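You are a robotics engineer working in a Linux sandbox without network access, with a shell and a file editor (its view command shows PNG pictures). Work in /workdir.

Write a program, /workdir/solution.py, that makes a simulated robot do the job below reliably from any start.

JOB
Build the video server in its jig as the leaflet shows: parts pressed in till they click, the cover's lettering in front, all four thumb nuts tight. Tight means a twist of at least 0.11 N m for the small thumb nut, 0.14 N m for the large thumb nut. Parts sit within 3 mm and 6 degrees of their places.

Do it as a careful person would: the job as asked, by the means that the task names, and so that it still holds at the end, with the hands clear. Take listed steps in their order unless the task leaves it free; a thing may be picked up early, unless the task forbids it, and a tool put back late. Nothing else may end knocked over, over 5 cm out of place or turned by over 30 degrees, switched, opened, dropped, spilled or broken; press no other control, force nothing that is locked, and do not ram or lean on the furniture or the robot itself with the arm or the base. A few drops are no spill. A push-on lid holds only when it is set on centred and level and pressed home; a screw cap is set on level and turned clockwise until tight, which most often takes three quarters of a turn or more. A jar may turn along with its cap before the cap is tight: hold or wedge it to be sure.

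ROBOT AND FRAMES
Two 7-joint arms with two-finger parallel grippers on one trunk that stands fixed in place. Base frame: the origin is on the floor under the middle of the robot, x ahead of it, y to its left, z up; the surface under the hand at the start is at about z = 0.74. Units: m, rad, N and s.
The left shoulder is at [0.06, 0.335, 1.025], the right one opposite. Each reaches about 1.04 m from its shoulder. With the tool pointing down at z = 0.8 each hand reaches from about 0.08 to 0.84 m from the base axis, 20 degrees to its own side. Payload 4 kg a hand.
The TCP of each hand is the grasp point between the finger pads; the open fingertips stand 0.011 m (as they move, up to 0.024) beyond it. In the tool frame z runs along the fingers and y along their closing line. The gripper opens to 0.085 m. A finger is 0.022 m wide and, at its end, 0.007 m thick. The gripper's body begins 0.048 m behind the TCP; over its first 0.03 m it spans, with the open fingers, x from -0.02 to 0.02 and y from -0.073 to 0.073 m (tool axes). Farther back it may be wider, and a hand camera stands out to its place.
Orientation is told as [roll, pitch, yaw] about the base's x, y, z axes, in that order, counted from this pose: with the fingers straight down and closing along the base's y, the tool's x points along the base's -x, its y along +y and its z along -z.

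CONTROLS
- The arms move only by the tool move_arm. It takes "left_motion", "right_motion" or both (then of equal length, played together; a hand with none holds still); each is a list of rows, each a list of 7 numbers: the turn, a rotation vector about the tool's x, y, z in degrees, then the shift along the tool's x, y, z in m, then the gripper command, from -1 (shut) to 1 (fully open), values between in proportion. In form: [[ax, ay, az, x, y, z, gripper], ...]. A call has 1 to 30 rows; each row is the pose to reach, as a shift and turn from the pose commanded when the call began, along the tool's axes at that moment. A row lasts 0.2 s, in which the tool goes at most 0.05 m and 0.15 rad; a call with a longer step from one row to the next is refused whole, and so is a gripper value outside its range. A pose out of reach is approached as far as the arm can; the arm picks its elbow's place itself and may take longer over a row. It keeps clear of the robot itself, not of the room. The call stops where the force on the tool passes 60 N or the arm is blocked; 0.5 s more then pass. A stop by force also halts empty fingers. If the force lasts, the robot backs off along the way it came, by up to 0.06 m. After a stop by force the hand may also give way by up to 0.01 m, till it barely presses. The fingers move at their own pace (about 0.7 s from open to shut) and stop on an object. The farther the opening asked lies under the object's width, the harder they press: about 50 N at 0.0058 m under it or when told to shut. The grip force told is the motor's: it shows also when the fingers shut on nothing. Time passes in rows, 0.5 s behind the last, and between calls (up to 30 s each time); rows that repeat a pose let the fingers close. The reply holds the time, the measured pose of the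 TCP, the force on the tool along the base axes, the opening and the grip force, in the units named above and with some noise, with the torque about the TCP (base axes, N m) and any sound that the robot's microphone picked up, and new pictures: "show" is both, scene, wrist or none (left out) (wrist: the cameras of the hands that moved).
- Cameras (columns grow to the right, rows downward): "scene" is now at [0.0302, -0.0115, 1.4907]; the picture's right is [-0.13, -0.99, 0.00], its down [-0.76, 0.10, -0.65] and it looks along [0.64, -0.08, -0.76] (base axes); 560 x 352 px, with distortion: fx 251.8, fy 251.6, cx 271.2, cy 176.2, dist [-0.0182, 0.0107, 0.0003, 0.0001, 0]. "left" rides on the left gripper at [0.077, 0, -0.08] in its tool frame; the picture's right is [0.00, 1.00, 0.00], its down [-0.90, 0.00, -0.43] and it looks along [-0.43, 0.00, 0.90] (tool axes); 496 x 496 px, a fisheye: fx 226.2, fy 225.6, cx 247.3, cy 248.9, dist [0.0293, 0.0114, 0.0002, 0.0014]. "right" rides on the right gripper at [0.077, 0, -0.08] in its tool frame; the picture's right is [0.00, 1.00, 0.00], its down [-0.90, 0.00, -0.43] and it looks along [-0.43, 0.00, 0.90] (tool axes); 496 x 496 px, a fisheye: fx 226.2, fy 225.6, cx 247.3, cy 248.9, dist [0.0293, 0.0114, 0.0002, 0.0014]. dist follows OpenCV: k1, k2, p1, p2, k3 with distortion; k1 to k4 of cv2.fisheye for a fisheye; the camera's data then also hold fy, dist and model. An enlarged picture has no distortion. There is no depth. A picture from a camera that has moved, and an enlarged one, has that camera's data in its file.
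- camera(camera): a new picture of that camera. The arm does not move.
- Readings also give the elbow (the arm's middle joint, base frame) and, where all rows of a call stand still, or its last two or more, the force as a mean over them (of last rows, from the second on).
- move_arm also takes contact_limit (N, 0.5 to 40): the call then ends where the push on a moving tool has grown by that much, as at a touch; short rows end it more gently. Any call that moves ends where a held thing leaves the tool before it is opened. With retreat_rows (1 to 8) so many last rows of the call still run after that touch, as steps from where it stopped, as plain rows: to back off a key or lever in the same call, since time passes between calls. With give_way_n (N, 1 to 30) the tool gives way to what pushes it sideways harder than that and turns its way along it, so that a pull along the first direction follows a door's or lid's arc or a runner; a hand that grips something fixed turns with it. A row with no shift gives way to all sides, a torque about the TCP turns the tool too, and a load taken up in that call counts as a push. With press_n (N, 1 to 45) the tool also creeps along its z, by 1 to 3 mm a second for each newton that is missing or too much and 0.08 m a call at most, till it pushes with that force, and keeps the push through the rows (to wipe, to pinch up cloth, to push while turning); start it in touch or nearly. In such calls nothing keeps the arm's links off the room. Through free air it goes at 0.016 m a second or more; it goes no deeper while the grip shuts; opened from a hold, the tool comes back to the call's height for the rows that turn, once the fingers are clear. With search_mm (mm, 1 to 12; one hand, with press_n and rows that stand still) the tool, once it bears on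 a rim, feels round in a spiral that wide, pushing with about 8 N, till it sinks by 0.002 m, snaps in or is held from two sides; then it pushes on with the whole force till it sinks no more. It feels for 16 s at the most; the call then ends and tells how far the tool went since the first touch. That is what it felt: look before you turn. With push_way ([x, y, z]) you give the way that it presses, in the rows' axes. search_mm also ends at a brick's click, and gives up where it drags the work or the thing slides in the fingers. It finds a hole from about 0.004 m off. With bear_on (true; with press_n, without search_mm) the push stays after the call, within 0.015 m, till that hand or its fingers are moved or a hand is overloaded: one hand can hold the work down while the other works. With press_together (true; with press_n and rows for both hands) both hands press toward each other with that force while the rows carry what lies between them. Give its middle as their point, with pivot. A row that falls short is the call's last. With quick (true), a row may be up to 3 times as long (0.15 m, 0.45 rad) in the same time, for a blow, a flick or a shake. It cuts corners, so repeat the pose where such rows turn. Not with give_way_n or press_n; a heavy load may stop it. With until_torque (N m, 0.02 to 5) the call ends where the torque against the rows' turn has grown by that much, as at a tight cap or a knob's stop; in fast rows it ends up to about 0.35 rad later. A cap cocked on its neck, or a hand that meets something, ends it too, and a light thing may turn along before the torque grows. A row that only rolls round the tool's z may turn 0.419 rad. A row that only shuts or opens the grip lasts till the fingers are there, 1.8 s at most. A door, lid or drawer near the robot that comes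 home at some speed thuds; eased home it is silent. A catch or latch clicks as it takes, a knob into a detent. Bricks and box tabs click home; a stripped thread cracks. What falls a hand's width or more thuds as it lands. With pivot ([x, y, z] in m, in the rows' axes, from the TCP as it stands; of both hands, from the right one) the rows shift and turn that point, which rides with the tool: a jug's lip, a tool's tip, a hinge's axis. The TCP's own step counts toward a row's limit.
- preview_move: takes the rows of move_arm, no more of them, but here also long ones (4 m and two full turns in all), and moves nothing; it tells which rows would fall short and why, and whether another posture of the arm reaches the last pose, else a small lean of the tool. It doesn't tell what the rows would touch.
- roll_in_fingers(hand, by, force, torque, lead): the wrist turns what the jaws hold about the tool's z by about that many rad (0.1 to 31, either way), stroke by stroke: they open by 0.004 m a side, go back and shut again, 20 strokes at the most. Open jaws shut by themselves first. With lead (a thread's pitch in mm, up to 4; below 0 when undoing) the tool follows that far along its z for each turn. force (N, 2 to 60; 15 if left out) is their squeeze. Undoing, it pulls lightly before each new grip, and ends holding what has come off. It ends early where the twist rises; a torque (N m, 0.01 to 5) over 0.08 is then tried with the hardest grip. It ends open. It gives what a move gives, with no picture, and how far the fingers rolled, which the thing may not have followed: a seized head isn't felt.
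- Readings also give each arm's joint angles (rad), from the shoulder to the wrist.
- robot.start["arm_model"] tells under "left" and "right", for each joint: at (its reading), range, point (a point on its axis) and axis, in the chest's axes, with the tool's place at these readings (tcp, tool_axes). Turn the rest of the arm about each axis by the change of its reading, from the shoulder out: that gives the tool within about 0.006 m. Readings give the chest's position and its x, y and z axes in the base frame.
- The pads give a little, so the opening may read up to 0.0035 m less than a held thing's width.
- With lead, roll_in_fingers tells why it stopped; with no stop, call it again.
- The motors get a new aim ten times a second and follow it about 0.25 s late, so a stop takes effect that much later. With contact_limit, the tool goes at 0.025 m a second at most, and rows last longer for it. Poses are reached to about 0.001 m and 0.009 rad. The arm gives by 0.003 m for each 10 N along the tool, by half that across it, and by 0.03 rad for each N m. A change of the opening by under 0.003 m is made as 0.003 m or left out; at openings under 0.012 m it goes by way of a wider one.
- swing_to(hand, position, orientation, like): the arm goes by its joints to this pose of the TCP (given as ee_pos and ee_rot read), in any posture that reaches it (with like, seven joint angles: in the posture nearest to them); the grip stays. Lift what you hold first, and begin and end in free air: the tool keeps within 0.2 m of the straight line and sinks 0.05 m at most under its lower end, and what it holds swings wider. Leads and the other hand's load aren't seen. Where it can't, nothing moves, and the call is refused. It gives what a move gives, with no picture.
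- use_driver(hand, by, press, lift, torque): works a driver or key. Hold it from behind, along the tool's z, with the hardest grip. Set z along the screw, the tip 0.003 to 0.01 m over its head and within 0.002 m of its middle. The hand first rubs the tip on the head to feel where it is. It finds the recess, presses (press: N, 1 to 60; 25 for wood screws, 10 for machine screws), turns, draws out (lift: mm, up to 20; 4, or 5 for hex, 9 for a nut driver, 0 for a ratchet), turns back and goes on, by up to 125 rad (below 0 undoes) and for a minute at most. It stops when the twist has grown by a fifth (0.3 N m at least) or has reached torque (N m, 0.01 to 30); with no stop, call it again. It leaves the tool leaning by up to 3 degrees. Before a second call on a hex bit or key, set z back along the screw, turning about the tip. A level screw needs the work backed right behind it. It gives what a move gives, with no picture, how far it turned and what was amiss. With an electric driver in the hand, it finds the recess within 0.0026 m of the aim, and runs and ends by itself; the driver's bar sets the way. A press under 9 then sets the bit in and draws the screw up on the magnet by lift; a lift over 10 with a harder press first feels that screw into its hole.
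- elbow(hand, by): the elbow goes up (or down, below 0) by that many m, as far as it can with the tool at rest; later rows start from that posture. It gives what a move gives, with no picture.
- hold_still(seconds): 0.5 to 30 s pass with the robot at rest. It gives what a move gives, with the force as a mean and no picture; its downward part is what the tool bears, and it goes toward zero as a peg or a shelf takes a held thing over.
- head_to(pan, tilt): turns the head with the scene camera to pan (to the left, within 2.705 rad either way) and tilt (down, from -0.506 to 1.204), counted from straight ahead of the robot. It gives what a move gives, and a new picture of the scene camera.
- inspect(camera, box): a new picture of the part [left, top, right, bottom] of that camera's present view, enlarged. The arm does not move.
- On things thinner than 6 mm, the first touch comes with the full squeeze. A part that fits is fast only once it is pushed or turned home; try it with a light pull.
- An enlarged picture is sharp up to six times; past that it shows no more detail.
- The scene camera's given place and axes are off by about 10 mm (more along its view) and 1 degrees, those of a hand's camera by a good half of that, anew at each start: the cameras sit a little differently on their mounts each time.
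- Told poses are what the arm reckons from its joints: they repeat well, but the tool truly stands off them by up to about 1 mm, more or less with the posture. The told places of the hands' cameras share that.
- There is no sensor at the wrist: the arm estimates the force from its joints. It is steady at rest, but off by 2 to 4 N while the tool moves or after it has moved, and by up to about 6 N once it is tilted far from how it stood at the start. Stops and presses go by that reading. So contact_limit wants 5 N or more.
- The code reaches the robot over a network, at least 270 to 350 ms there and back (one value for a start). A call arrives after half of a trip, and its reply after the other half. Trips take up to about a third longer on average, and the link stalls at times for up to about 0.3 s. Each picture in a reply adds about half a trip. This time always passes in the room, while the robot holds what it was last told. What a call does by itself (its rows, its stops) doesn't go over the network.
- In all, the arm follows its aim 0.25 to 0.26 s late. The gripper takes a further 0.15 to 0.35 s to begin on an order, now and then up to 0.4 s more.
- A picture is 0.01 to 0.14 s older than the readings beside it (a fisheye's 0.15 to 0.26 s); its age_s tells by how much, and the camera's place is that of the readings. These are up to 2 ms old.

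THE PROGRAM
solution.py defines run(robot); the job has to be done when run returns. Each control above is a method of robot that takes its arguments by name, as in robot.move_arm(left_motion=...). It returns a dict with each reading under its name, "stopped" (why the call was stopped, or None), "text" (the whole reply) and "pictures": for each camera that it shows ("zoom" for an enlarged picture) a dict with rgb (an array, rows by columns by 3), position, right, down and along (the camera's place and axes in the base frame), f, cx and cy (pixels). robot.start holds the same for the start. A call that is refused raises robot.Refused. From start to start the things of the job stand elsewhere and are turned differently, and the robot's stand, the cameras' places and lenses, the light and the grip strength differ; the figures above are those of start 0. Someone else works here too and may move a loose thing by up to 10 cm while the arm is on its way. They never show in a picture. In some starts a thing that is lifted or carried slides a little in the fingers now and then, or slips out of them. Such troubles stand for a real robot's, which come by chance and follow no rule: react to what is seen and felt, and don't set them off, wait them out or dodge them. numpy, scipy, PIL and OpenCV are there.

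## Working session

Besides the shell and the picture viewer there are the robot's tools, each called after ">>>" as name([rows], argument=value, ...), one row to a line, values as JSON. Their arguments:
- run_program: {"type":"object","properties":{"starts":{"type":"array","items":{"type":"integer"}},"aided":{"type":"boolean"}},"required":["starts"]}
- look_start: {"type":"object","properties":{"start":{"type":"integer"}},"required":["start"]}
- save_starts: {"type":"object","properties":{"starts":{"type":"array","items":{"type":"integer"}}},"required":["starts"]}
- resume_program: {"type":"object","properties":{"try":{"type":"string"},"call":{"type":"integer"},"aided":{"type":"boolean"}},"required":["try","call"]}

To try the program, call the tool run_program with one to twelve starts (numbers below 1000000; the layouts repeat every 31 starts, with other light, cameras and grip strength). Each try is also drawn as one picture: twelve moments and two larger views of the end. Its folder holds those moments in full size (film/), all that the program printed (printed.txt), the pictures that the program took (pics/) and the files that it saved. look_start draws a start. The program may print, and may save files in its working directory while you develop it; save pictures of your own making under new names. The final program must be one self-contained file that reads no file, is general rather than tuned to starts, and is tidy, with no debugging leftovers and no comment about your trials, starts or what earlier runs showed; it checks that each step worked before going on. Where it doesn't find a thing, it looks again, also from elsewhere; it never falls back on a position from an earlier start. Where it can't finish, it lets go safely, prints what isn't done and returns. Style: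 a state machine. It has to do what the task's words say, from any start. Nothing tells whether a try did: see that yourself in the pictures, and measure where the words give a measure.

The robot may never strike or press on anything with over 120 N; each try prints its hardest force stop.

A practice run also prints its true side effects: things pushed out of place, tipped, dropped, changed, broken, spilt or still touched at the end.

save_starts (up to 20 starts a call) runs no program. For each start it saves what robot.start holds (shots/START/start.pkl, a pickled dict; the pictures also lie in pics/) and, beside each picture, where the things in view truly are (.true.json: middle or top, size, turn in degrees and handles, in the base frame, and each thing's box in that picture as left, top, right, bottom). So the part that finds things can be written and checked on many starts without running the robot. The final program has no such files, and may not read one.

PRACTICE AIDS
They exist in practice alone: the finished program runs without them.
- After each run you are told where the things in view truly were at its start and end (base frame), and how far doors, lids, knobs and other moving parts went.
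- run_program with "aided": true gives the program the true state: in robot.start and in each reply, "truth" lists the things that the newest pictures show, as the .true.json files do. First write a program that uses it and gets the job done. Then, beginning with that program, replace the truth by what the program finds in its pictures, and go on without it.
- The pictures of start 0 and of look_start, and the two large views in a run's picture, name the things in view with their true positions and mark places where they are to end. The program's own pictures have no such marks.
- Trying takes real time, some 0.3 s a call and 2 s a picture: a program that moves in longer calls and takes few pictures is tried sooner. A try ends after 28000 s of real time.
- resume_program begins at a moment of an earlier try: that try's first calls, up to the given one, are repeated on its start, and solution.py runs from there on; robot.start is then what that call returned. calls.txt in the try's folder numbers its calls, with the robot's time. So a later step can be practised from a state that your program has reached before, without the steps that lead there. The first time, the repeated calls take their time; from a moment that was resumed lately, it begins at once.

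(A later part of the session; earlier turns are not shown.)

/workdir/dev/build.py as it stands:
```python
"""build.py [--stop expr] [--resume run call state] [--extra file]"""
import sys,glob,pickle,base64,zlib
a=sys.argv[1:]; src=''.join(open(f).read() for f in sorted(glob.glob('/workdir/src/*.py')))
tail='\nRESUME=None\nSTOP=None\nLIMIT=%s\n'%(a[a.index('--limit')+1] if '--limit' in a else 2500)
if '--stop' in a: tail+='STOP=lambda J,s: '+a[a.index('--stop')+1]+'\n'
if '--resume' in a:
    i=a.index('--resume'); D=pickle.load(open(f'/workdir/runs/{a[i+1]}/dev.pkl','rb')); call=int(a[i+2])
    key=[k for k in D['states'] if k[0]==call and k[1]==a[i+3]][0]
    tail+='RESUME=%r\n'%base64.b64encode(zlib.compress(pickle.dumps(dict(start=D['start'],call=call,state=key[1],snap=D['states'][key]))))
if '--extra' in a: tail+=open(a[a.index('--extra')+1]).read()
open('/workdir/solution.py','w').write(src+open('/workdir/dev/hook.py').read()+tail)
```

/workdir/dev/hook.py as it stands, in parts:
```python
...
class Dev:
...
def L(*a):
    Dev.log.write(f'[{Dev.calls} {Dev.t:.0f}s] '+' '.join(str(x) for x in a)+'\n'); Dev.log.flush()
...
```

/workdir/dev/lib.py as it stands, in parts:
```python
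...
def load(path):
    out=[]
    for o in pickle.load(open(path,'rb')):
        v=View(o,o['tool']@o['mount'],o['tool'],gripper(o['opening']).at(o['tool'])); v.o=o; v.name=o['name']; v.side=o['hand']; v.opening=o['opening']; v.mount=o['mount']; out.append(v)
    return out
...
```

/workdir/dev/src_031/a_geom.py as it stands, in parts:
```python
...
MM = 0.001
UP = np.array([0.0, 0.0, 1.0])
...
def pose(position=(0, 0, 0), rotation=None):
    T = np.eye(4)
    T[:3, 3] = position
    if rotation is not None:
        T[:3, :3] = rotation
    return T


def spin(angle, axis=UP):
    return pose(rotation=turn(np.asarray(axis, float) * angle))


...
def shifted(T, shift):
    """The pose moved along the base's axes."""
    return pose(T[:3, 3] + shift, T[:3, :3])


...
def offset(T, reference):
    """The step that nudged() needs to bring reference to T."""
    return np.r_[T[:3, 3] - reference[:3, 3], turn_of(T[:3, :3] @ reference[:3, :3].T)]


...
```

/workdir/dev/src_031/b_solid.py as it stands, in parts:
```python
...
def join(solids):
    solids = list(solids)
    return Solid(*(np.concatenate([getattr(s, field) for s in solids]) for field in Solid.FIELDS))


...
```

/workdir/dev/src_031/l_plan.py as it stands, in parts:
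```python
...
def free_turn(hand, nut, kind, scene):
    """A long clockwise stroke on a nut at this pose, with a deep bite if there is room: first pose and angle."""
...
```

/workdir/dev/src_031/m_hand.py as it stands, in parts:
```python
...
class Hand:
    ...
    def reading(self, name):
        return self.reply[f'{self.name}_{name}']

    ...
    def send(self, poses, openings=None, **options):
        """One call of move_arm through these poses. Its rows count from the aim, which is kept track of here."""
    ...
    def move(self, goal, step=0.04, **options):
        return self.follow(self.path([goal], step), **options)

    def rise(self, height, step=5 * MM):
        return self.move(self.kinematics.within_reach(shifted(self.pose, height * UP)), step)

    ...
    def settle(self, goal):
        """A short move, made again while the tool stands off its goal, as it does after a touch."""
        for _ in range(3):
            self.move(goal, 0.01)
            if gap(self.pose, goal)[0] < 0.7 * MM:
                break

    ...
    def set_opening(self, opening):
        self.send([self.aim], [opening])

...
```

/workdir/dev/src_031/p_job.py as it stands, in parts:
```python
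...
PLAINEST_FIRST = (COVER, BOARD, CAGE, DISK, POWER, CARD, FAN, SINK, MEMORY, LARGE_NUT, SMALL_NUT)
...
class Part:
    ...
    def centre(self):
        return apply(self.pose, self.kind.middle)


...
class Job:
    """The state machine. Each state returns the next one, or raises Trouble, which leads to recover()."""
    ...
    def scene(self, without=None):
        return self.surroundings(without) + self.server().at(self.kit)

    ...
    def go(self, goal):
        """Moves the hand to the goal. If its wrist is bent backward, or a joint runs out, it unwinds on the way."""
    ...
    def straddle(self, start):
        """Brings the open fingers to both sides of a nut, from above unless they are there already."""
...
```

View /workdir/runs/031_start10/film.png

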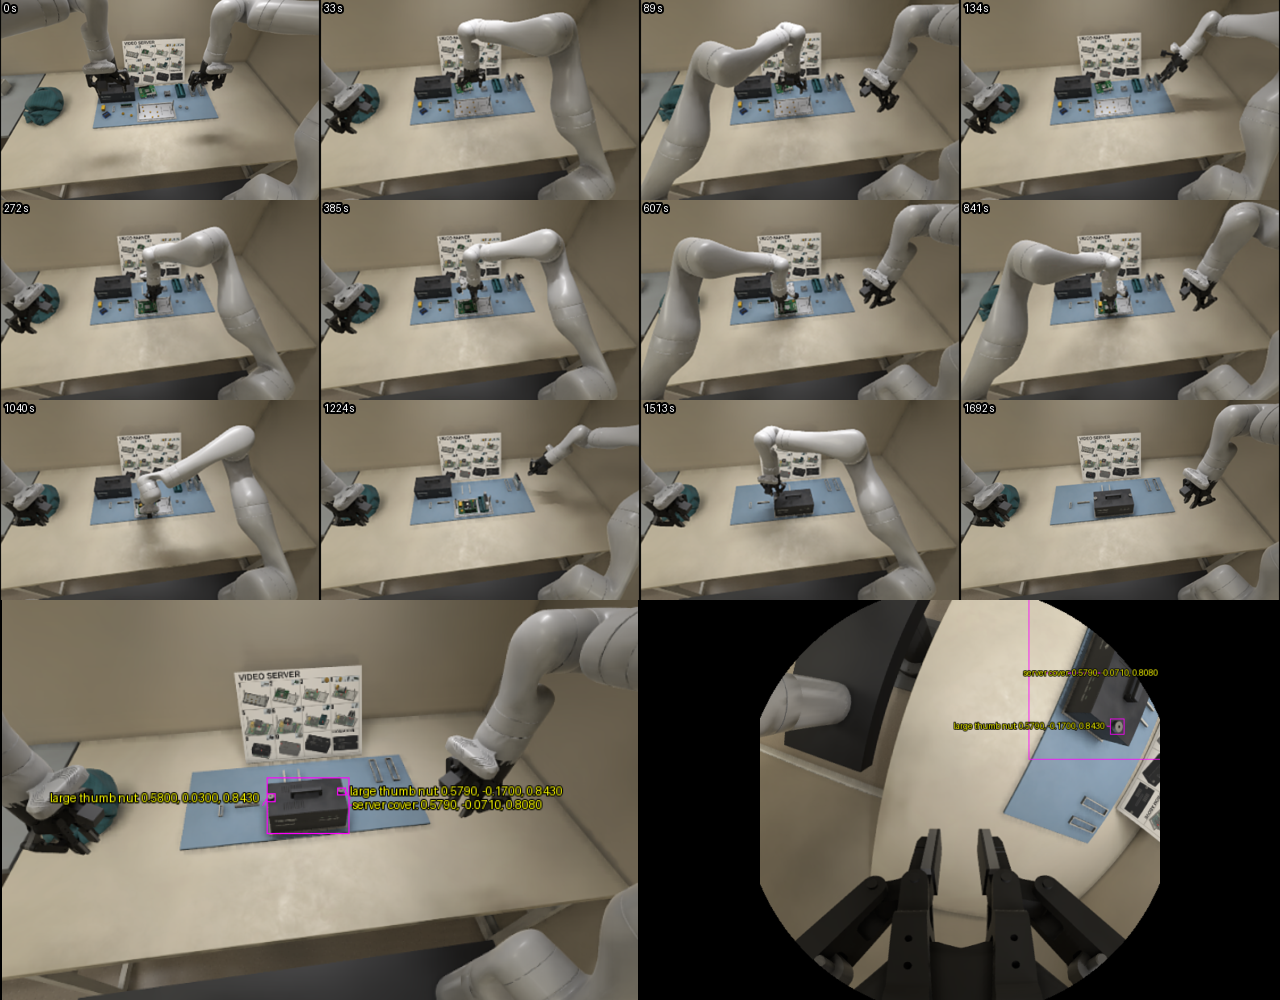

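```bash
cd /workdir; for s in 1 19 4 10; do echo "--- $s"; grep -E 'TROUBLE|searched|slid|short|# plan.*aside' runs/031_start$s/log.txt | cut -c1-170 | head -16; done; ls runs/031_start10
```

```text
--- 1
[90 227s] # searched main board [-1.14 -0.88 -1.27  0.44 -0.28  1.32] F [-0.94  0.8   6.73] w 0.0456
[210 616s] # plan power block left tool [ 0.   32.55 25.15] z [ 0.   -0.92 -0.38] y [-1. -0.  0.] w 32.0 aside [-30.   300.    -0.06] tilts [22, 68]
[259 716s] # plan network card left tool [ 0.   20.25 19.4 ] z [ 0.   -0.92 -0.38] y [-1. -0.  0.] w 44.0 aside [-30.   300.    -0.07] tilts [9, 68]
[290 797s] # searched network card [ 1.55  2.23  4.76 -2.68  0.61 -0.82] F [ 0.69 -2.5   9.45] w 0.0099
[305 820s] # plan memory module left tool [-0.    0.   33.27] z [ 0.  0. -1.] y [0. 1. 0.] w 68.0 aside [-30.   200.    -0.08] tilts [0, 0]
[334 891s] # slid 0.5764 0.5918 [ 0.11  2.35  5.34 40.16  3.25 -3.26]
[339 906s] # searched memory module [-2.79 -1.19  5.47  0.49 -1.7   0.23] F [-1.26  1.18  8.19] w 0.0028
[439 1117s] # slid 0.6071 0.8101 [  3.98   0.13  -3.01  -0.1  -79.6   -0.82]
[501 1230s] !! TROUBLE the hand did not get through: stopped in row 3 (left hand): the held thing left the tool; the commanded pose is now the measured one
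[529 1293s] # server slid 0.0 0.0 [-14.   -14.     0.     0.     0.   -42.32]
[608 1536s] # searched large thumb nut [-2.11 -0.15 -0.52  0.26 -2.01  0.39] F [-0.59  0.29  8.14] w 0.0183
--- 19
[155 435s] # searched small thumb nut [-0.27  0.99 -1.72 -0.72 -1.39  0.14] F [ 0.77  0.64 10.  ] w 0.0147
[229 641s] # plan network card left tool [ 0.   20.16 36.68] z [ 0.   -0.92 -0.38] y [-1. -0.  0.] w 44.0 aside [-30.   300.     0.06] tilts [21, 68]
[262 708s] # searched network card [-1.03  0.81  5.11 -1.29 -1.78  0.02] F [1.16 1.4  9.59] w 0.0099
[277 730s] # plan memory module left tool [-0.    0.   33.27] z [ 0.  0. -1.] y [0. 1. 0.] w 68.0 aside [-30.   200.     0.07] tilts [0, 0]
[306 798s] # slid 0.6225 0.6328 [ 0.24  1.64  6.83 -0.57  1.47  3.1 ]
[311 823s] # searched memory module [ 0.28 -1.47  4.8   1.02  0.15  0.09] F [2.13 0.43 8.02] w 0.0027
[384 966s] !! TROUBLE the hand did not get through: stopped in row 5 (right hand): the held thing left the tool; the commanded pose is now the measured one
[410 1032s] # slid 0.5598 0.698 [-0.67  0.18 -2.24 -1.7  61.66  2.4 ]
[488 1190s] # server slid 0.0 0.0 [-14.   -14.     0.     0.    -0.   -42.32]
--- 4
[152 422s] !! TROUBLE the hand did not get through: stopped in row 7 (left hand): the held thing left the tool; the commanded pose is now the measured one
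[260 712s] # plan network card left tool [ 0.   19.12 20.  ] z [ 0. -1.  0.] y [1. 0. 0.] w 44.0 aside [-19.97 267.3    5.01] tilts [0, 0]
[282 775s] # plan network card left tool [ 0.   20.16 36.68] z [ 0.   -0.92 -0.38] y [-1. -0.  0.] w 44.0 aside [-30.   250.     0.01] tilts [22, 68]
[314 855s] # searched network card [-0.26  0.11  3.6   0.66 -0.26 -0.48] F [ 2.6  -1.7   6.99] w 0.01
[330 881s] # plan memory module left tool [-0.    0.   33.27] z [ 0.  0. -1.] y [0. 1. 0.] w 68.0 aside [-30.   200.     0.01] tilts [0, 0]
[359 951s] # slid 0.6683 0.6691 [  0.04   3.91   2.8  120.06   1.29   2.34]
[363 974s] # searched memory module [ 0.92 -2.06  4.5   0.91  0.53  0.15] F [ 2.24 -0.97  6.97] w 0.0027
[463 1166s] # searched small disk [-1.59 -0.44  2.86  1.08  0.43 -0.13] F [ 1.79 -0.66  2.38] w 0.0149
[512 1260s] # server slid 0.0 0.0 [-14.   -14.     0.     0.    -0.   -42.33]
--- 10
[233 671s] # plan network card right tool [ 0.   20.63 31.29] z [ 0.   -0.87 -0.5 ] y [-1. -0.  0.] w 44.0 aside [-30.   300.     0.06] tilts [30, 60]
[264 746s] # slid 0.6543 0.6664 [-0.76 -0.06  0.2   0.29 22.03 -3.43]
[269 761s] # searched network card [-1.41  1.6   5.03 -2.17 -1.91 -0.21] F [-0.14 -0.61  7.76] w 0.01
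[296 833s] # searched memory module [ 1.59  0.15  4.28  0.21 -0.27  0.86] F [-1.3  -0.01  7.61] w 0.0032
[346 942s] !! TROUBLE the hand did not get through: stopped in row 13 (right hand): the held thing left the tool; the commanded pose is now the measured one
[363 974s] # plan cooling fan right tool [21.68  0.    5.  ] z [-1.  0. -0.] y [ 0. -1. -0.] w 40.0 aside [122.54 -95.69  20.06] tilts [0, 0]
[392 1041s] # slid 0.6131 0.7891 [ 0.66  0.06 -1.65 -0.63 64.74  0.35]
[422 1128s] # searched disk cage [-0.9   0.83  0.35 -0.81  0.68 -0.35] F [ 1.73 -0.11  6.46] w 0.0517
[509 1302s] # server slid 0.0 0.0 [-14.   -14.     0.     0.     0.   -42.31]
calls.txt
dev.pkl
film
film.png
log.txt
pics
printed.txt
solution.py
```

```bash
cd /workdir; N=70 W=175 dev/lr 031_start1 270 350; echo; N=30 W=175 dev/lr 031_start1 425 460
```

```text
[276 757s] # recognise network card 1.05/0.79 1.05/0.78 0.16/0.18 err [ 0.18  0.35 -0.02] tilt 0/0
[276 757s] # plan network card left tool [-0.    0.   41.01] z [ 0.  0. -1.] y [0. 1. 0.] w 10.0  [-8.  -8.  11.6] tilts [0, 0]
[279 762s] # pregrasp network card 0.77 [ 0.    0.03 -0.01  0.18  0.09  0.25] err [ 0.22  0.33 -0.03] tilt 0/0
[281 767s] # gripped network card 0.0099 0.01 48.3
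[285 773s] # in hand network card 0.69 [ 0.15 -0.1   0.02  0.15 -0.   -0.1 ] err [ 1.17  0.33 -0.15] tilt 0/0
[285 773s] # server 0.74 [ 0.15 -0.08  0.   -0.   -0.   -0.02]
[289 780s]     move_arm {'contact_limit': 7} stopped in row 7 (left hand): CONTACT 
[289 780s] # down network card [ 0.35 -0.17  5.86  0.01 -0.04 -0.14] F [-0.3 -0.8  2.5] w 0.0099
[290 797s]     move_arm {'press_n': 12, 'push_way': [0.15, 0.12, 0.98], 'search_mm': 4.0}  {'the left tool went since the first touch': [0.0015, 0.002, -0.001]}
[290 797s] # searched network card [ 1.55  2.23  4.76 -2.68  0.61 -0.82] F [ 0.69 -2.5   9.45] w 0.0099
[292 800s] # pressed 14 [-0.2   0.2  -0.1  -0.18 -0.34  0.12] F [-1.17  0.17 11.56] w 0.0099
[293 802s] # pressed 24 [-0.4   0.2  -1.5  -0.47 -0.62  0.23] F [-3.71  0.67 21.91] w 0.0099
[294 804s]     move_arm {'press_n': 34, 'push_way': [0.16, 0.17, 0.97]}  {'heard': 'snap'}
[294 804s] # pressed 34 [-0.3   0.   -5.4  -0.58 -0.8   0.4 ] F [-3.61  1.65 31.31] w 0.0099
[295 805s] # pressed 0 [-0.2  -0.1  -5.4  -0.47 -0.8   0.4 ] F [-0.4 -1.1  2.2] w 0.0099
[299 809s] # check network card 0.68 [ 0.71  0.7   0.5  -2.07  0.11 -0.03] err [0.07 0.52 0.38] tilt 2/3
[305 820s] # recognise memory module 0.89/0.67 0.89/0.67 0.89/0.67 err [0.03 0.75 0.24] tilt 0/0
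[305 820s] # plan memory module left tool [-0.    0.   33.27] z [ 0.  0. -1.] y [0. 1. 0.] w 68.0 aside [-30.   200.    -0.08] tilts [0, 0]
[308 838s] # pregrasp memory module 0.75 [ 0.19 -0.42 -0.12  0.    0.   -0.14] err [0.23 0.33 0.12] tilt 0/0
[310 842s] # gripped memory module 0.068 0.068 47.4
[314 847s] # in hand memory module 0.76 [-0.28 -0.02  0.09 -0.02 -0.34 -0.05] err [ 0.96  0.54 -0.37] tilt 1/1
[316 852s]     move_arm {'contact_limit': 7} stopped in row 8 (left hand): CONTACT 
[316 852s] # down memory module [ 0.44  0.03  0.    0.13 -0.06  0.22] F [-1.3 -0.7  3. ] w 0.068
[324 865s] # recognise memory module 0.92/0.64 0.92/0.64 0.87/0.65 err [0.22 0.18 0.1 ] tilt 0/0
[324 865s] # plan memory module right tool [ 0.    0.   37.91] z [ 0. -0. -1.] y [1. 0. 0.] w 3.0  [-42.   21.   11.6] tilts [0, 0]
[328 880s] # pregrasp memory module 0.87 [-0.03 -0.36 -0.06 -0.01 -0.02 -0.23] err [ 0.19 -0.17  0.04] tilt 0/0
[330 885s] # gripped memory module 0.0028 0.003 43.4
[334 891s] # slid 0.5764 0.5918 [ 0.11  2.35  5.34 40.16  3.25 -3.26]
[334 891s] # in hand memory module 0.58 [ 0.09  0.01 -0.18  0.11 -0.31  0.14] err [ 0.09 -0.33  1.01] tilt 1/0
[334 891s] # server 0.67 [ 1.09 -0.22  0.    0.    0.   -0.13]
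[338 898s]     move_arm {'contact_limit': 7} stopped in row 8 (right hand): CONTACT 
[338 898s] # down memory module [-0.29  0.21  5.77  0.08  0.01 -0.33] F [-1.9  1.1  2.1] w 0.0028
[339 906s]     move_arm {'press_n': 12, 'push_way': [-0.11, -0.17, 0.98], 'search_mm': 4.0} stopped in row 3 (right hand): it sank and bears again, or is held from two sides {
[339 906s] # searched memory module [-2.79 -1.19  5.47  0.49 -1.7   0.23] F [-1.26  1.18  8.19] w 0.0028
[341 909s] # pressed 14 [-0.1  -0.1  -0.1   0.17 -0.4  -0.01] F [-3.81 -1.62 12.26] w 0.0028
[342 911s] # pressed 24 [-0.1   0.   -1.8   0.41 -0.69 -0.13] F [-4.95 -3.39 23.13] w 0.0028
[343 913s]     move_arm {'press_n': 34, 'push_way': [-0.12, -0.21, 0.97]}  {'heard': 'snap'}
[343 913s] # pressed 34 [-0.2   0.4  -5.5   0.18 -1.09 -0.25] F [-4.32 -2.56 31.67] w 0.0028
[344 914s] # pressed 0 [-0.1   0.4  -5.5   0.18 -0.8  -0.18] F [-2.2 -0.2  2.7] w 0.0028
[348 918s] # check memory module 0.51 [-1.56 -0.45 -0.24  0.32  0.97 -1.54] err [ 1.09  0.34 -0.39] tilt 1/3

[429 1092s] # recognise small disk 1.01/0.81 1.01/0.81 0.17/0.25 err [0.42 0.2  0.35] tilt 0/0
[429 1092s] # plan small disk right tool [29.    0.   73.06] z [ 0.  0. -1.] y [0. 1. 0.] w 15.0  [ -0.  -78.    7.7] tilts [0, 0]
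[432 1101s] # pregrasp small disk 0.75 [-0.1   0.19  0.03  0.01 -0.16 -0.03] err [0.22 0.39 0.39] tilt 0/0
[434 1106s] # gripped small disk 0.0148 0.015 49.2
[439 1117s] # slid 0.6071 0.8101 [  3.98   0.13  -3.01  -0.1  -79.6   -0.82]
[439 1117s] # in hand small disk 0.81 [-3.98  0.12  3.01  0.01 -4.56  0.05] err [-0.13  0.35  0.61] tilt 5/5
[439 1117s] # server 0.62 [-0.13 -0.12 -0.   -0.   -0.    0.09]
[443 1126s]     move_arm {'contact_limit': 7} stopped in row 16 (right hand): CONTACT 
[443 1126s] # down small disk [-0.41  0.5   1.69  0.2   0.33 -0.04] F [-1.3  1.3  2.2] w 0.0148
[444 1128s] # pressed 14 [-0.2  -0.3  -0.1   0.29 -0.11  0.03] F [-0.43  1.34  9.97] w 0.0148
[445 1129s] # pressed 24 [ 0.8  -0.5  -1.3   0.29 -0.4  -0.08] F [ 0.69  0.86 19.63] w 0.0148
[446 1131s] # pressed 34 [ 0.7  -0.2  -1.5   0.17 -0.92 -0.18] F [-0.96 -0.02 30.8 ] w 0.0148
[447 1133s] # pressed 45 [ 0.3   0.   -6.    0.18 -1.6  -0.07] F [-0.88  0.49 39.32] w 0.0148
[448 1134s] # pressed 0 [ 0.4  -0.1  -5.7   0.17 -1.55 -0.18] F [-1.1  1.5  2.7] w 0.0148
[452 1138s] # check small disk 0.83 [-0.43  0.49  1.4  -0.24  0.11 -0.13] err [0.58 0.39 0.43] tilt 0/0
[457 1148s]     move_arm {'contact_limit': 6} stopped in row 6 (right hand): CONTACT 
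[457 1148s] # down small disk [ 1.02 -0.19 -0.2   0.   -0.4   0.1 ] F [-1.5 -0.6  2.7] w 0.0
[458 1150s] # pressed 15 [-0.2   0.   -0.2   0.17 -0.11 -0.11] F [-1.46 -0.78 12.9 ] w 0.0
[459 1152s]     move_arm {'press_n': 27, 'push_way': [-0.07, -0.19, 0.98]}  {'heard': 'snap'}
[459 1152s] # pressed 27 [-0.2   0.1  -1.1   0.23 -0.52 -0.12] F [-1.41 -1.19 24.69] w 0.0
[460 1153s] # pressed 0 [-0.4   0.2  -0.9   0.   -0.52 -0.11] F [-0.9 -0.9  2. ] w 0.0
```

```bash
cd /workdir; export OMP_NUM_THREADS=1 OPENBLAS_NUM_THREADS=1
cat > dev/endtruth.py <<'EOF'
exec(open('/workdir/dev/lib.py').read())
for name in sys.argv[1:]:
    D=pickle.load(open(f'/workdir/runs/{name}/dev.pkl','rb')); tr=D['views'][-1]['truth']
    print(name,' | '.join(f"{k.split()[-1][:4]} "+','.join(f"{t['tilt']}" for t in v) for k,v in tr.items() if k in [p.name for p in PLAINEST_FIRST]))
print(tr['memory module'])
EOF
python dev/endtruth.py 031_start1 031_start19 031_start4 031_start10 028_start8 023_start0
for s in 1 19 4 10; do grep -E '# check' runs/031_start$s/log.txt | awk '{printf "%s%s %s | ", substr($5,1,3),substr($6,1,3), ($7 ~ /^[0-9]/)?$7:$8}'; echo; done
for s in 1 19 4 10; do grep -E '# down (net|mem|pow|heat|cool|disk|main|small th|large|server)' runs/031_start$s/log.txt | sed -E 's/.*# down ([a-z]+) ([a-z ]+)\[ *[-0-9.]+ +[-0-9.]+ +([-0-9.]+).*/\1 \3/' | tr '\n' '|'; echo; done
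```

```text
031_start1 boar 0 | cove 0 | nut 0,0 | sink 0 | modu 0 | card 0 | bloc 0 | fan 0 | cage 0 | disk 0,0 | nut 0,0
031_start19 boar 0 | cove 0 | nut 0,0 | sink 0 | modu 0 | card 2 | bloc 0 | fan 0 | cage 0 | disk 0,0 | nut 0,0
031_start4 boar 0 | cove 0 | nut 0,0 | sink 0 | modu 0 | card 1 | bloc 0 | fan 0 | cage 0 | disk 0,0 | nut 0,0
031_start10 boar 0 | cove 0 | nut 0,0 | sink 0 | modu 0 | card 2 | bloc 0 | fan 0 | cage 0 | disk 0,0 | nut 0,0
028_start8 boar 0 | cove 0 | nut 0,0 | sink 0 | modu 0 | card 3 | bloc 0 | fan 0 | cage 0 | disk 0,0 | nut 0,0
023_start0 boar 0 | cove 0 | nut 0,0 | sink 0 | modu 0 | card 1 | bloc 0 | fan 0 | cage 0 | disk 0,0 | nut 0,0
[{'name': 'memory module', 'centre': [0.538, -0.049, 0.775], 'size': [0.068, 0.003, 0.03], 'yaw': 90.0, 'tilt': 0, 'foot_top_z': [0.76, 0.79]}]
maiboa 0.74 | smathu 0.85 | smathu 0.84 | smathu 0.87 | smathu 0.82 | powblo 0.85 | netcar 0.68 | memmod 0.51 | heasin 0.74 | coofan 0.84 | discag 0.74 | smadis 0.83 | smadis 0.86 | smadis 0.75 | sercov 0.7 | larthu 0.71 | larthu 0.7 | larthu 0.78 | larthu 0.8 | 
maiboa 0.71 | smathu 0.76 | smathu 0.83 | smathu 0.86 | smathu 0.78 | powblo 0.92 | netcar 0.74 | memmod 0.8 | heasin 0.93 | coofan 0.83 | discag 0.72 | smadis 0.84 | smadis 0.74 | sercov 0.72 | larthu 0.7 | larthu 0.71 | larthu 0.71 | larthu 0.73 | 
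maiboa 0.76 | smathu 0.83 | smathu 0.74 | smathu 0.88 | smathu 0.82 | powblo 0.89 | netcar 0.76 | memmod 0.74 | heasin 0.78 | coofan 0.86 | discag 0.81 | smadis 0.8 | smadis 0.82 | sercov 0.65 | larthu 0.85 | larthu 0.75 | larthu 0.86 | larthu 0.72 | 
maiboa 0.73 | smathu 0.86 | smathu 0.76 | smathu 0.88 | smathu 0.8 | powblo 0.91 | netcar 0.73 | memmod 0.79 | heasin 0.73 | coofan 0.84 | discag 0.77 | smadis 0.89 | smadis 0.88 | smadis 0.89 | sercov 0.72 | larthu 0.83 | larthu 0.73 | larthu 0.86 | larthu 0.71 | 
main 11.23|small -0.18|small -0.65|power -0.54|power 2.49|network -0.34|network 5.86|memory 0.|memory 5.77|heat 1.13|cooling 1.11|disk 0.86|server -0.8|large -0.62|large 3.18|
main -0.3|small -0.72|small 4.18|power 1.03|network -0.81|network 5.51|memory -0.55|memory 5.5|heat 0.87|cooling 0.9|disk 0.89|server -0.55|large -0.39|large -0.35|
main -0.43|small -0.56|small -0.49|power 0.6|network -0.51|network -0.94|network 6.|memory -0.3|memory 5.2|heat 1.23|cooling 1.07|disk 1.34|server -1.13|large -0.04|large -0.37|
main 0.1|small 0.02|small -0.52|power 1.5|network 0.94|network 6.43|memory 6.18|heat 1.66|cooling -0.23|cooling 1.67|disk 3.95|server -0.69|large -0.87|large -0.69|
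```

```bash
cd /workdir; grep -c crack runs/031_*/log.txt; W=330 N=30 dev/lr 031_start1 105 200 'roll'; W=330 N=30 dev/lr 031_start1 540 640 'roll'; grep -n 'roll_in' runs/031_start1/calls.txt | head -3 | cut -c1-600; grep -n '== check.*nut\|== screw' runs/031_start1/log.txt
```

```text
runs/031_start1/log.txt:0
runs/031_start10/log.txt:0
runs/031_start19/log.txt:0
runs/031_start4/log.txt:0
[136 384s]     roll_in_fingers {'hand': 'left', 'by': 2.5, 'lead': 0.8, 'torque': 0.22} the twist at the wrist rose to the torque asked for {'fingers rolled': 1.676, 'strokes': 3}
[136 384s] # rolled small thumb nut [  0.43   0.63   0.83   0.15  -0.39 -47.44] F [-1.37 -1.79  4.2 ] w 0.0237
[140 400s]     roll_in_fingers {'hand': 'left', 'by': 2.5, 'lead': 0.8, 'torque': 0.22} the twist at the wrist rose to the torque asked for {'fingers rolled': 0.035, 'strokes': 2}
[140 400s] # rolled small thumb nut [-0.27 -0.57  0.43 -0.16  0.18 -6.76] F [ 0.39 -1.81  1.76] w 0.0237
[193 551s]     roll_in_fingers {'hand': 'right', 'by': 2.1, 'lead': 0.8, 'torque': 0.22}  {'fingers rolled': 2.094, 'strokes': 2}
[193 551s] # rolled small thumb nut [   0.42    0.23   -0.1    -0.22    0.45 -120.56] F [-0.05 -0.16  0.19] w 0.0244
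[196 566s]     roll_in_fingers {'hand': 'right', 'by': 2.1, 'lead': 0.8, 'torque': 0.22}  {'fingers rolled': 2.094, 'strokes': 2}
[196 566s] # rolled small thumb nut [  -0.48    0.43   -0.3     0.2    -0.01 -120.45] F [-1.07  0.16  0.66] w 0.0237
[198 585s]     roll_in_fingers {'hand': 'right', 'by': 2.1, 'lead': 0.8, 'torque': 0.22} the twist at the wrist rose to the torque asked for {'fingers rolled': 0.82, 'strokes': 2}
[198 585s] # rolled small thumb nut [ 0.12  0.33 -0.4  -0.2   0.14 -6.13] F [-2.32  0.95  1.07] w 0.0239
[200 598s]     roll_in_fingers {'hand': 'right', 'by': 2.1, 'lead': 0.8, 'torque': 0.22} the twist at the wrist rose to the torque asked for {'fingers rolled': 0.017, 'strokes': 2}
[200 598s] # rolled small thumb nut [ 0.12 -0.07 -0.   -0.19  0.08 -6.42] F [-1.32  0.06  0.59] w 0.0237
[581 1470s]     roll_in_fingers {'hand': 'right', 'by': 2.5, 'lead': 0.8, 'torque': 0.28} the twist at the wrist rose to the torque asked for {'fingers rolled': 1.658, 'strokes': 3}
[581 1470s] # rolled large thumb nut [ -0.49   0.26   0.16   0.14   0.16 -46.08] F [-0.37 -0.82  2.59] w 0.0295
[585 1486s]     roll_in_fingers {'hand': 'right', 'by': 2.5, 'lead': 0.8, 'torque': 0.28} the twist at the wrist rose to the torque asked for {'fingers rolled': 0.017, 'strokes': 2}
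[585 1486s] # rolled large thumb nut [-0.69  0.06 -0.04  0.28 -0.23 -6.08] F [-2.77 -0.03  1.5 ] w 0.0284
[629 1643s]     roll_in_fingers {'hand': 'right', 'by': 2.5, 'lead': 0.8, 'torque': 0.28} the twist at the wrist rose to the torque asked for {'fingers rolled': 1.187, 'strokes': 3}
[629 1643s] # rolled large thumb nut [ -0.66   0.24  -0.49   0.07   0.1  -86.24] F [-2.17 -0.77  1.56] w 0.0295
[631 1661s]     roll_in_fingers {'hand': 'right', 'by': 2.5, 'lead': 0.8, 'torque': 0.28} the twist at the wrist rose to the torque asked for {'fingers rolled': 0.733, 'strokes': 2}
[631 1661s] # rolled large thumb nut [ -0.46   0.34   0.31   0.04  -0.31 -42.64] F [-1.66 -0.87  0.59] w 0.0284
136:136 383.5 s roll_in_fingers
140:140 399.7 s roll_in_fingers
193:193 551.3 s roll_in_fingers
66:[116 274s] == check small thumb nut
69:[118 276s] == screw small thumb nut
75:[141 401s] == check small thumb nut
94:[165 449s] == check small thumb nut
97:[167 450s] == screw small thumb nut
109:[201 600s] == check small thumb nut
420:[561 1360s] == check large thumb nut
423:[563 1361s] == screw large thumb nut
429:[586 1488s] == check large thumb nut
450:[611 1540s] == check large thumb nut
453:[613 1542s] == screw large thumb nut
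459:[632 1662s] == check large thumb nut
```

```bash
cd /workdir; for r in 023_start0 028_start8 028_start1 028_start19 029_start2 031_start1 031_start19 031_start4 031_start10; do echo -n "$r: "; grep -E "roll_in_fingers|== screw" runs/$r/log.txt | sed -E "s/.*== screw (.).*/| \1:/; s/.*'torque': [0-9.]+\} (the twist)?.*'fingers rolled': ([0-9.]+).*/\2\1/; s/the twist/T/" | tr '\n' ' '; echo; done
```

```text
023_start0: | s: 2.758T 0.035T | s: 2.094 2.094 0.192T 0.209T | l: 2.758T 0.035T | l: 3.194 0.367T 0.785T 0.0T 
028_start8: | s: 2.025T 0.017T | s: 2.094 1.169T 0.035T | l: 2.496 0.419T 0.401T | l: 2.147T 0.035T 
028_start1: 
028_start19: | s: 2.042T 0.035T | s: 2.094 1.152T 0.035T 
029_start2: | s: 2.164T 0.0 0.035T 0.035T | s: 2.094 2.094 1.885T 0.384T 
031_start1: | s: 1.676T 0.035T | s: 2.094 2.094 0.82T 0.017T | l: 1.658T 0.017T | l: 1.187T 0.733T 
031_start19: | s: 2.025T 0.314T | s: 2.094 0.838T 0.017T | l: 2.496 0.384T 1.03T 0.0T | l: 2.025T 0.017T 
031_start4: | s: 1.92T 0.209T | s: 2.094 2.094 0.367T 0.035T | l: 1.676T 0.035T | l: 0.716T 0.035T 
031_start10: | s: 2.025T 0.035T | s: 2.059 2.059 1.484T 0.192T | l: 1.553T 0.384T | l: 2.147T 0.035T 
```

```bash
cd /workdir; cat > dev/x2.py <<'EOF'

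def probe(self):
    for part in self.parts[::-1][:2]:
        self.part=part; hand=self.hand
        width=2*part.kind.grips[0][1].half[0,1]
        if part.seated: part.seated=False
        part.pose=pose(np.r_[part.pose[:2,3],(self.kit@part.seat)[2,3]])
        start,angle=free_turn(hand,part.pose,part.kind,self.scene(part))
        start=start@spin(1.0)
        hand.asked=width+6*MM
        self.go(shifted(start,16*MM*UP)); self.straddle(start)
        def tq():
            r=self.robot.hold_still(seconds=1.0); return r.get(hand.name+'_mean torque',r[hand.name+'_ft_torque'])
        def yaw():
            self.robot.camera(camera=hand.name)
            return min(Dev.truth[part.kind.name],key=lambda t:np.linalg.norm(t['centre']-part.centre()))['yaw']
        L('open',tq(),yaw())
        hand.set_opening(0.0); L('shut',tq(),yaw(),hand.opening)
        p0=hand.pose
        for a in [1,2,3,4,5,6,8,10,12,8,4,2,0,-2,-4,-6,-8,-11,-14,-18,-24,-30,-40]:
            hand.send([start@spin(math.radians(a))]*2); hand.aim=start@spin(math.radians(a))
            L('probe',a,'tool',round(float(np.degrees(offset(hand.pose,p0)[5])),2),'tq',tq(),'yaw',yaw(),hand.opening)
        hand.set_opening(width+6*MM); hand.rise(30*MM)
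        part.seated=True
Job.check=probe
EOF
python dev/build.py --resume 031_start1 632 check --extra dev/x2.py --limit 3200
```

```text
(no output)
```

>>> resume_program(try="031_start1", call=632, aided=true)

```text
start 1: the program ran to its end; ended at 1864 s after 165 calls; force stops 0; side effects: none; picture: runs/032_start1/film.png
truly, at the start (base frame, m): main board middle [0.73, -0.04, 0.766], turned -90.0 degrees; server cover middle [0.74, 0.165, 0.804], turned -90.0 degrees; small thumb nut middle [0.58, 0.08, 0.753], turned -90.0 degrees; small thumb nut middle [0.58, 0.13, 0.753], turned -90.0 degrees; heat sink middle [0.749, -0.166, 0.76], turned 157.0 degrees; memory module middle [0.635, 0.11, 0.763], turned -90.0 degrees; network card middle [0.693, 0.315, 0.749], turned 90.0 degrees; power block middle [0.584, 0.293, 0.758], turned 108.0 degrees; cooling fan middle [0.807, -0.438, 0.753], turned 86.0 degrees; disk cage middle [0.73, -0.25, 0.763], turned -90.0 degrees; small disk middle [0.735, -0.33, 0.783], turned -90.0 degrees; small disk middle [0.735, -0.39, 0.783], turned -90.0 degrees; large thumb nut middle [0.6, -0.225, 0.754], turned -90.0 degrees; large thumb nut middle [0.6, -0.275, 0.754], turned -90.0 degrees; server chassis middle [0.58, -0.07, 0.797], turned -90.0 degrees; server kit board middle [0.655, -0.07, 0.749], turned -90.0 degrees
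truly, at the end (base frame, m): main board middle [0.579, -0.036, 0.766], turned -90.0 degrees; server cover middle [0.579, -0.071, 0.808], turned -90.0 degrees; small thumb nut middle [0.547, -0.001, 0.765], turned 7.0 degrees; small thumb nut middle [0.611, -0.077, 0.765], turned -96.0 degrees; heat sink middle [0.575, -0.036, 0.774], turned 90.0 degrees; memory module middle [0.537, -0.05, 0.775], turned -90.0 degrees; network card middle [0.571, -0.079, 0.78], turned 90.0 degrees; power block middle [0.587, 0.005, 0.773], turned -90.0 degrees; disk cage middle [0.579, -0.133, 0.767], turned 90.0 degrees; small disk middle [0.579, -0.148, 0.791], turned 90.0 degrees; small disk middle [0.579, -0.118, 0.791], turned -90.0 degrees; large thumb nut middle [0.579, -0.171, 0.843], turned -12.0 degrees; large thumb nut middle [0.579, 0.029, 0.843], turned -95.0 degrees; server chassis middle [0.579, -0.071, 0.797], turned -90.0 degrees; server kit board middle [0.655, -0.07, 0.749], turned -90.0 degrees; server leaflet middle [0.92, -0.07, 0.873], turned -90.0 degrees
seated 14 calls 797 pics 0 cpu 1
```

```bash
cd /workdir; grep -E 'probe|open|shut|Trace|Error' runs/032_start1/log.txt | cut -c1-130 | head -60
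```

```text
[633 0s] == probe large thumb nut
[641 1673s] open [-0.2, -0.04, -0.06] -34.0
[644 1676s] shut [-0.23, 0.16, -0.1] -34.0 0.0196
[647 1680s] probe 1 tool -0.8 tq [-0.06, -0.15, 0.04] yaw -35.0 0.0196
[650 1684s] probe 2 tool -1.6 tq [-0.12, -0.12, 0.05] yaw -35.0 0.02
[653 1687s] probe 3 tool -2.69 tq [-0.38, 0.09, 0.06] yaw -35.0 0.02
[656 1691s] probe 4 tool -3.5 tq [-0.36, 0.0, 0.12] yaw -35.0 0.02
[659 1694s] probe 5 tool -4.76 tq [-0.35, 0.14, 0.15] yaw -36.0 0.02
[662 1698s] probe 6 tool -5.62 tq [-0.11, -0.11, 0.13] yaw -36.0 0.02
[665 1702s] probe 8 tool -7.79 tq [-0.12, -0.1, 0.16] yaw -36.0 0.02
[668 1705s] probe 10 tool -9.68 tq [-0.15, -0.19, 0.15] yaw -36.0 0.02
[671 1709s] probe 12 tool -11.69 tq [-0.39, -0.07, 0.06] yaw -36.0 0.02
[674 1712s] probe 8 tool -8.65 tq [-0.25, -0.16, -0.16] yaw -36.0 0.02
[677 1716s] probe 4 tool -4.47 tq [0.02, -0.16, 0.01] yaw -36.0 0.02
[680 1719s] probe 2 tool -2.29 tq [-0.03, -0.11, 0.24] yaw -36.0 0.02
[683 1723s] probe 0 tool -0.17 tq [0.04, 0.0, 0.09] yaw -36.0 0.0196
[686 1727s] probe -2 tool 1.83 tq [0.05, -0.06, -0.03] yaw -36.0 0.0196
[689 1730s] probe -4 tool 3.61 tq [0.26, -0.21, 0.11] yaw -36.0 0.0196
[692 1734s] probe -6 tool 5.9 tq [0.02, 0.03, 0.15] yaw -36.0 0.0192
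[695 1737s] probe -8 tool 7.85 tq [0.19, 0.0, 0.17] yaw -36.0 0.0192
[698 1741s] probe -11 tool 10.71 tq [-0.02, -0.31, 0.18] yaw -36.0 0.0188
[701 1744s] probe -14 tool 13.41 tq [-0.02, 0.01, -0.03] yaw -36.0 0.0183
[704 1748s] probe -18 tool 17.13 tq [-0.28, -0.13, -0.2] yaw -35.0 0.0188
[707 1752s] probe -24 tool 23.2 tq [-0.06, -0.16, -0.15] yaw -29.0 0.0188
[710 1755s] probe -30 tool 29.22 tq [-0.23, -0.11, -0.22] yaw -23.0 0.0188
[713 1759s] probe -40 tool 39.53 tq [-0.04, -0.28, -0.3] yaw -13.0 0.0188
[723 1773s] open [-0.16, -0.17, 0.1] -125.0
[726 1777s] shut [-0.07, -0.18, 0.21] -126.0 0.0192
[729 1780s] probe 1 tool -0.06 tq [-0.13, 0.0, 0.23] yaw -126.0 0.0192
[732 1784s] probe 2 tool -1.38 tq [-0.05, -0.24, 0.23] yaw -127.0 0.0192
[735 1788s] probe 3 tool -2.41 tq [0.15, -0.21, 0.15] yaw -128.0 0.0192
[738 1791s] probe 4 tool -3.32 tq [0.11, -0.29, 0.22] yaw -128.0 0.0192
[741 1795s] probe 5 tool -4.41 tq [0.05, -0.2, 0.11] yaw -129.0 0.0192
[744 1799s] probe 6 tool -5.39 tq [0.15, -0.19, 0.09] yaw -129.0 0.0192
[747 1802s] probe 8 tool -7.39 tq [0.07, -0.23, 0.17] yaw -130.0 0.0196
[750 1806s] probe 10 tool -9.57 tq [-0.02, -0.24, 0.09] yaw -131.0 0.0196
[753 1809s] probe 12 tool -11.4 tq [-0.04, -0.18, -0.09] yaw -131.0 0.0196
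[756 1813s] probe 8 tool -8.02 tq [0.12, -0.5, 0.23] yaw -131.0 0.0192
[759 1816s] probe 4 tool -4.12 tq [0.05, -0.34, 0.24] yaw -131.0 0.0192
[762 1820s] probe 2 tool -2.18 tq [-0.05, -0.51, 0.3] yaw -132.0 0.0188
[765 1824s] probe 0 tool -0.29 tq [-0.08, -0.45, 0.04] yaw -132.0 0.0183
[768 1827s] probe -2 tool 1.38 tq [-0.16, -0.18, -0.29] yaw -131.0 0.0183
[771 1831s] probe -4 tool 3.09 tq [-0.09, -0.21, -0.11] yaw -131.0 0.0188
[774 1834s] probe -6 tool 4.93 tq [-0.15, -0.1, -0.29] yaw -130.0 0.0188
[777 1838s] probe -8 tool 7.28 tq [0.0, -0.18, -0.2] yaw -128.0 0.0188
[780 1842s] probe -11 tool 10.14 tq [-0.31, 0.04, -0.3] yaw -125.0 0.0188
[783 1845s] probe -14 tool 13.18 tq [-0.18, 0.05, -0.19] yaw -122.0 0.0188
[786 1849s] probe -18 tool 17.42 tq [0.01, 0.16, -0.05] yaw -118.0 0.0188
[789 1852s] probe -24 tool 23.21 tq [-0.1, -0.06, -0.18] yaw -112.0 0.0188
[792 1856s] probe -30 tool 29.57 tq [-0.38, -0.12, -0.2] yaw -105.0 0.0188
[795 1860s] probe -40 tool 39.42 tq [-0.08, -0.3, 0.05] yaw -95.0 0.0188
```

```bash
cd /workdir; cat > dev/x2.py <<'EOF'

def probe(self):
    nuts=[p for p in self.parts if p.kind is self.part.kind]
    for part in nuts[::-1]:
        self.part=part; hand=self.hand
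        width=2*part.kind.grips[0][1].half[0,1]
        part.seated=False
        part.pose=pose(np.r_[part.pose[:2,3],(self.kit@part.seat)[2,3]])
        start,angle=free_turn(hand,part.pose,part.kind,self.scene(part))
        start=start@spin(angle)
        hand.asked=width+6*MM
        self.go(shifted(start,16*MM*UP)); self.straddle(start)
        def tq():
            return round(float(np.mean([self.robot.hold_still(seconds=0.5)[hand.name+'_ft_torque'][2] for _ in range(6)])),3)
        def yaw():
            self.robot.camera(camera=hand.name)
            return min(Dev.truth[part.kind.name],key=lambda t:np.linalg.norm(t['centre']-part.centre()))['yaw']
        L('open',tq(),yaw(),angle)
        hand.set_opening(0.0); L('shut',tq(),yaw(),hand.opening)
        for a in [2,4,6,9,12,15,18,22,26,30,36,42,50,58,66,74,82,90,100,110,120]:
            hand.send([start@spin(math.radians(-a))]*2); hand.aim=start@spin(math.radians(-a))
            L('probe',a,'tq',tq(),'yaw',yaw(),hand.opening)
        hand.set_opening(width+6*MM); hand.rise(30*MM)
        part.seated=True
Job.check=probe
EOF
python dev/build.py --resume 031_start1 632 check --extra dev/x2.py --limit 3200
```

```text
(no output)
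```

>>> resume_program(try="031_start1", call=632, aided=true)

```text
start 1: the program ran to its end; ended at 2147 s after 386 calls; force stops 0; side effects: none; picture: runs/033_start1/film.png
truly, at the start (base frame, m): main board middle [0.73, -0.04, 0.766], turned -90.0 degrees; server cover middle [0.74, 0.165, 0.804], turned -90.0 degrees; small thumb nut middle [0.58, 0.08, 0.753], turned -90.0 degrees; small thumb nut middle [0.58, 0.13, 0.753], turned -90.0 degrees; heat sink middle [0.749, -0.166, 0.76], turned 157.0 degrees; memory module middle [0.635, 0.11, 0.763], turned -90.0 degrees; network card middle [0.693, 0.315, 0.749], turned 90.0 degrees; power block middle [0.584, 0.293, 0.758], turned 108.0 degrees; cooling fan middle [0.807, -0.438, 0.753], turned 86.0 degrees; disk cage middle [0.73, -0.25, 0.763], turned -90.0 degrees; small disk middle [0.735, -0.33, 0.783], turned -90.0 degrees; small disk middle [0.735, -0.39, 0.783], turned -90.0 degrees; large thumb nut middle [0.6, -0.225, 0.754], turned -90.0 degrees; large thumb nut middle [0.6, -0.275, 0.754], turned -90.0 degrees; server chassis middle [0.58, -0.07, 0.797], turned -90.0 degrees; server kit board middle [0.655, -0.07, 0.749], turned -90.0 degrees
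truly, at the end (base frame, m): server cover middle [0.58, -0.071, 0.808], turned -90.0 degrees; large thumb nut middle [0.58, -0.171, 0.843], turned 71.0 degrees; large thumb nut middle [0.579, 0.029, 0.843], turned -11.0 degrees; server chassis middle [0.58, -0.071, 0.797], turned -90.0 degrees; server kit board middle [0.655, -0.07, 0.749], turned -90.0 degrees; server leaflet middle [0.92, -0.07, 0.873], turned -90.0 degrees
seated 14 calls 1018 pics 0 cpu 2
```

```bash
cd /workdir; grep -E 'probe|open|shut|Trace|Error' runs/033_start1/log.txt | sed -E 's/^\[[^]]*\] //' | tr '\n' '|' | cut -c1-2500
```

```text
== probe large thumb nut|open 0.018 -34.0 4.9|shut 0.112 -34.0 0.0196|probe 2 tq 0.078 yaw -34.0 0.0196|probe 4 tq 0.185 yaw -35.0 0.0196|probe 6 tq 0.228 yaw -35.0 0.0192|probe 9 tq 0.235 yaw -36.0 0.0188|probe 12 tq -0.008 yaw -36.0 0.0183|probe 15 tq -0.108 yaw -35.0 0.0188|probe 18 tq -0.137 yaw -33.0 0.0188|probe 22 tq -0.037 yaw -29.0 0.0188|probe 26 tq 0.055 yaw -24.0 0.0188|probe 30 tq -0.037 yaw -20.0 0.0188|probe 36 tq -0.068 yaw -14.0 0.0183|probe 42 tq -0.087 yaw -7.0 0.0183|probe 50 tq 0.02 yaw 1.0 0.0183|probe 58 tq -0.05 yaw 9.0 0.0183|probe 66 tq 0.02 yaw 17.0 0.0183|probe 74 tq 0.137 yaw 25.0 0.0183|probe 82 tq -0.002 yaw 33.0 0.0183|probe 90 tq 0.0 yaw 41.0 0.0183|probe 100 tq -0.1 yaw 51.0 0.0183|probe 110 tq 0.023 yaw 61.0 0.0183|probe 120 tq -0.017 yaw 71.0 0.0183|open 0.043 -125.0 4.9|shut 0.153 -126.0 0.0192|probe 2 tq 0.135 yaw -126.0 0.0188|probe 4 tq 0.073 yaw -126.0 0.0183|probe 6 tq 0.012 yaw -126.0 0.0183|probe 9 tq -0.15 yaw -124.0 0.0188|probe 12 tq -0.063 yaw -122.0 0.0188|probe 15 tq -0.092 yaw -118.0 0.0188|probe 18 tq -0.183 yaw -115.0 0.0188|probe 22 tq 0.003 yaw -111.0 0.0188|probe 26 tq -0.017 yaw -107.0 0.0188|probe 30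 tq -0.01 yaw -103.0 0.0188|probe 36 tq 0.025 yaw -96.0 0.0183|probe 42 tq -0.038 yaw -90.0 0.0183|probe 50 tq 0.018 yaw -82.0 0.0183|probe 58 tq 0.03 yaw -73.0 0.0183|probe 66 tq -0.007 yaw -66.0 0.0183|probe 74 tq -0.007 yaw -58.0 0.0183|probe 82 tq 0.023 yaw -49.0 0.0183|probe 90 tq 0.012 yaw -42.0 0.0183|probe 100 tq -0.057 yaw -32.0 0.0183|probe 110 tq -0.002 yaw -22.0 0.0183|probe 120 tq 0.002 yaw -11.0 0.0183|
```

```bash
cd /workdir; cat > dev/x2.py <<'EOF'

def probe(self):
    nuts=[p for p in self.parts if p.kind is self.part.kind]
    for part in nuts[::-1]:
        self.part=part; hand=self.hand
        width=2*part.kind.grips[0][1].half[0,1]
        part.seated=False
        part.pose=pose(np.r_[part.pose[:2,3],(self.kit@part.seat)[2,3]])
        start,angle=free_turn(hand,part.pose,part.kind,self.scene(part))
        hand.asked=width+6*MM
        self.go(shifted(start,16*MM*UP)); self.straddle(start)
        def tq():
            return round(float(np.mean([self.robot.hold_still(seconds=0.5)[hand.name+'_ft_torque'][2] for _ in range(4)])),3)
        def yaw():
            self.robot.camera(camera=hand.name)
            return min(Dev.truth[part.kind.name],key=lambda t:np.linalg.norm(t['centre']-part.centre()))['yaw']
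        L('open',tq(),yaw(),angle)
        for k in range(4):
            s=start@spin(0.13*k)
            hand.settle(s); hand.set_opening(0.0); y0=yaw()
            hand.move(s@spin(0.8)); y1=yaw(); w=hand.opening
            hand.set_opening(width+6*MM)
            L('stroke',k,'yaw',y0,y1,yaw(),w,hand.reading('grasp_force'))
        hand.set_opening(0.0); s=hand.pose
        for a in [3,6,9,12,15,18,21,24,28,32,36,42,48]:
            hand.send([s@spin(math.radians(-a))]*2); hand.aim=s@spin(math.radians(-a))
            L('probe',a,'tq',tq(),'yaw',yaw(),hand.opening)
        hand.set_opening(width+6*MM); hand.rise(30*MM)
        part.seated=True
Job.check=probe
EOF
python dev/build.py --resume 031_start1 632 check --extra dev/x2.py --limit 3200
```

```text
(no output)
```

>>> resume_program(try="031_start1", call=632, aided=true)

```text
start 1: the program ran to its end; ended at 1965 s after 246 calls; force stops 0; side effects: none; picture: runs/034_start1/film.png
truly, at the start (base frame, m): main board middle [0.73, -0.04, 0.766], turned -90.0 degrees; server cover middle [0.74, 0.165, 0.804], turned -90.0 degrees; small thumb nut middle [0.58, 0.08, 0.753], turned -90.0 degrees; small thumb nut middle [0.58, 0.13, 0.753], turned -90.0 degrees; heat sink middle [0.749, -0.166, 0.76], turned 157.0 degrees; memory module middle [0.635, 0.11, 0.763], turned -90.0 degrees; network card middle [0.693, 0.315, 0.749], turned 90.0 degrees; power block middle [0.584, 0.293, 0.758], turned 108.0 degrees; cooling fan middle [0.807, -0.438, 0.753], turned 86.0 degrees; disk cage middle [0.73, -0.25, 0.763], turned -90.0 degrees; small disk middle [0.735, -0.33, 0.783], turned -90.0 degrees; small disk middle [0.735, -0.39, 0.783], turned -90.0 degrees; large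 thumb nut middle [0.6, -0.225, 0.754], turned -90.0 degrees; large thumb nut middle [0.6, -0.275, 0.754], turned -90.0 degrees; server chassis middle [0.58, -0.07, 0.797], turned -90.0 degrees; server kit board middle [0.655, -0.07, 0.749], turned -90.0 degrees
truly, at the end (base frame, m): server cover middle [0.58, -0.071, 0.808], turned -90.0 degrees; large thumb nut middle [0.58, -0.17, 0.843], turned -14.0 degrees; large thumb nut middle [0.579, 0.03, 0.843], turned -97.0 degrees; server chassis middle [0.58, -0.07, 0.797], turned -90.0 degrees; server kit board middle [0.655, -0.07, 0.749], turned -90.0 degrees; server leaflet middle [0.92, -0.07, 0.873], turned -90.0 degrees
seated 14 calls 878 pics 0 cpu 1
```

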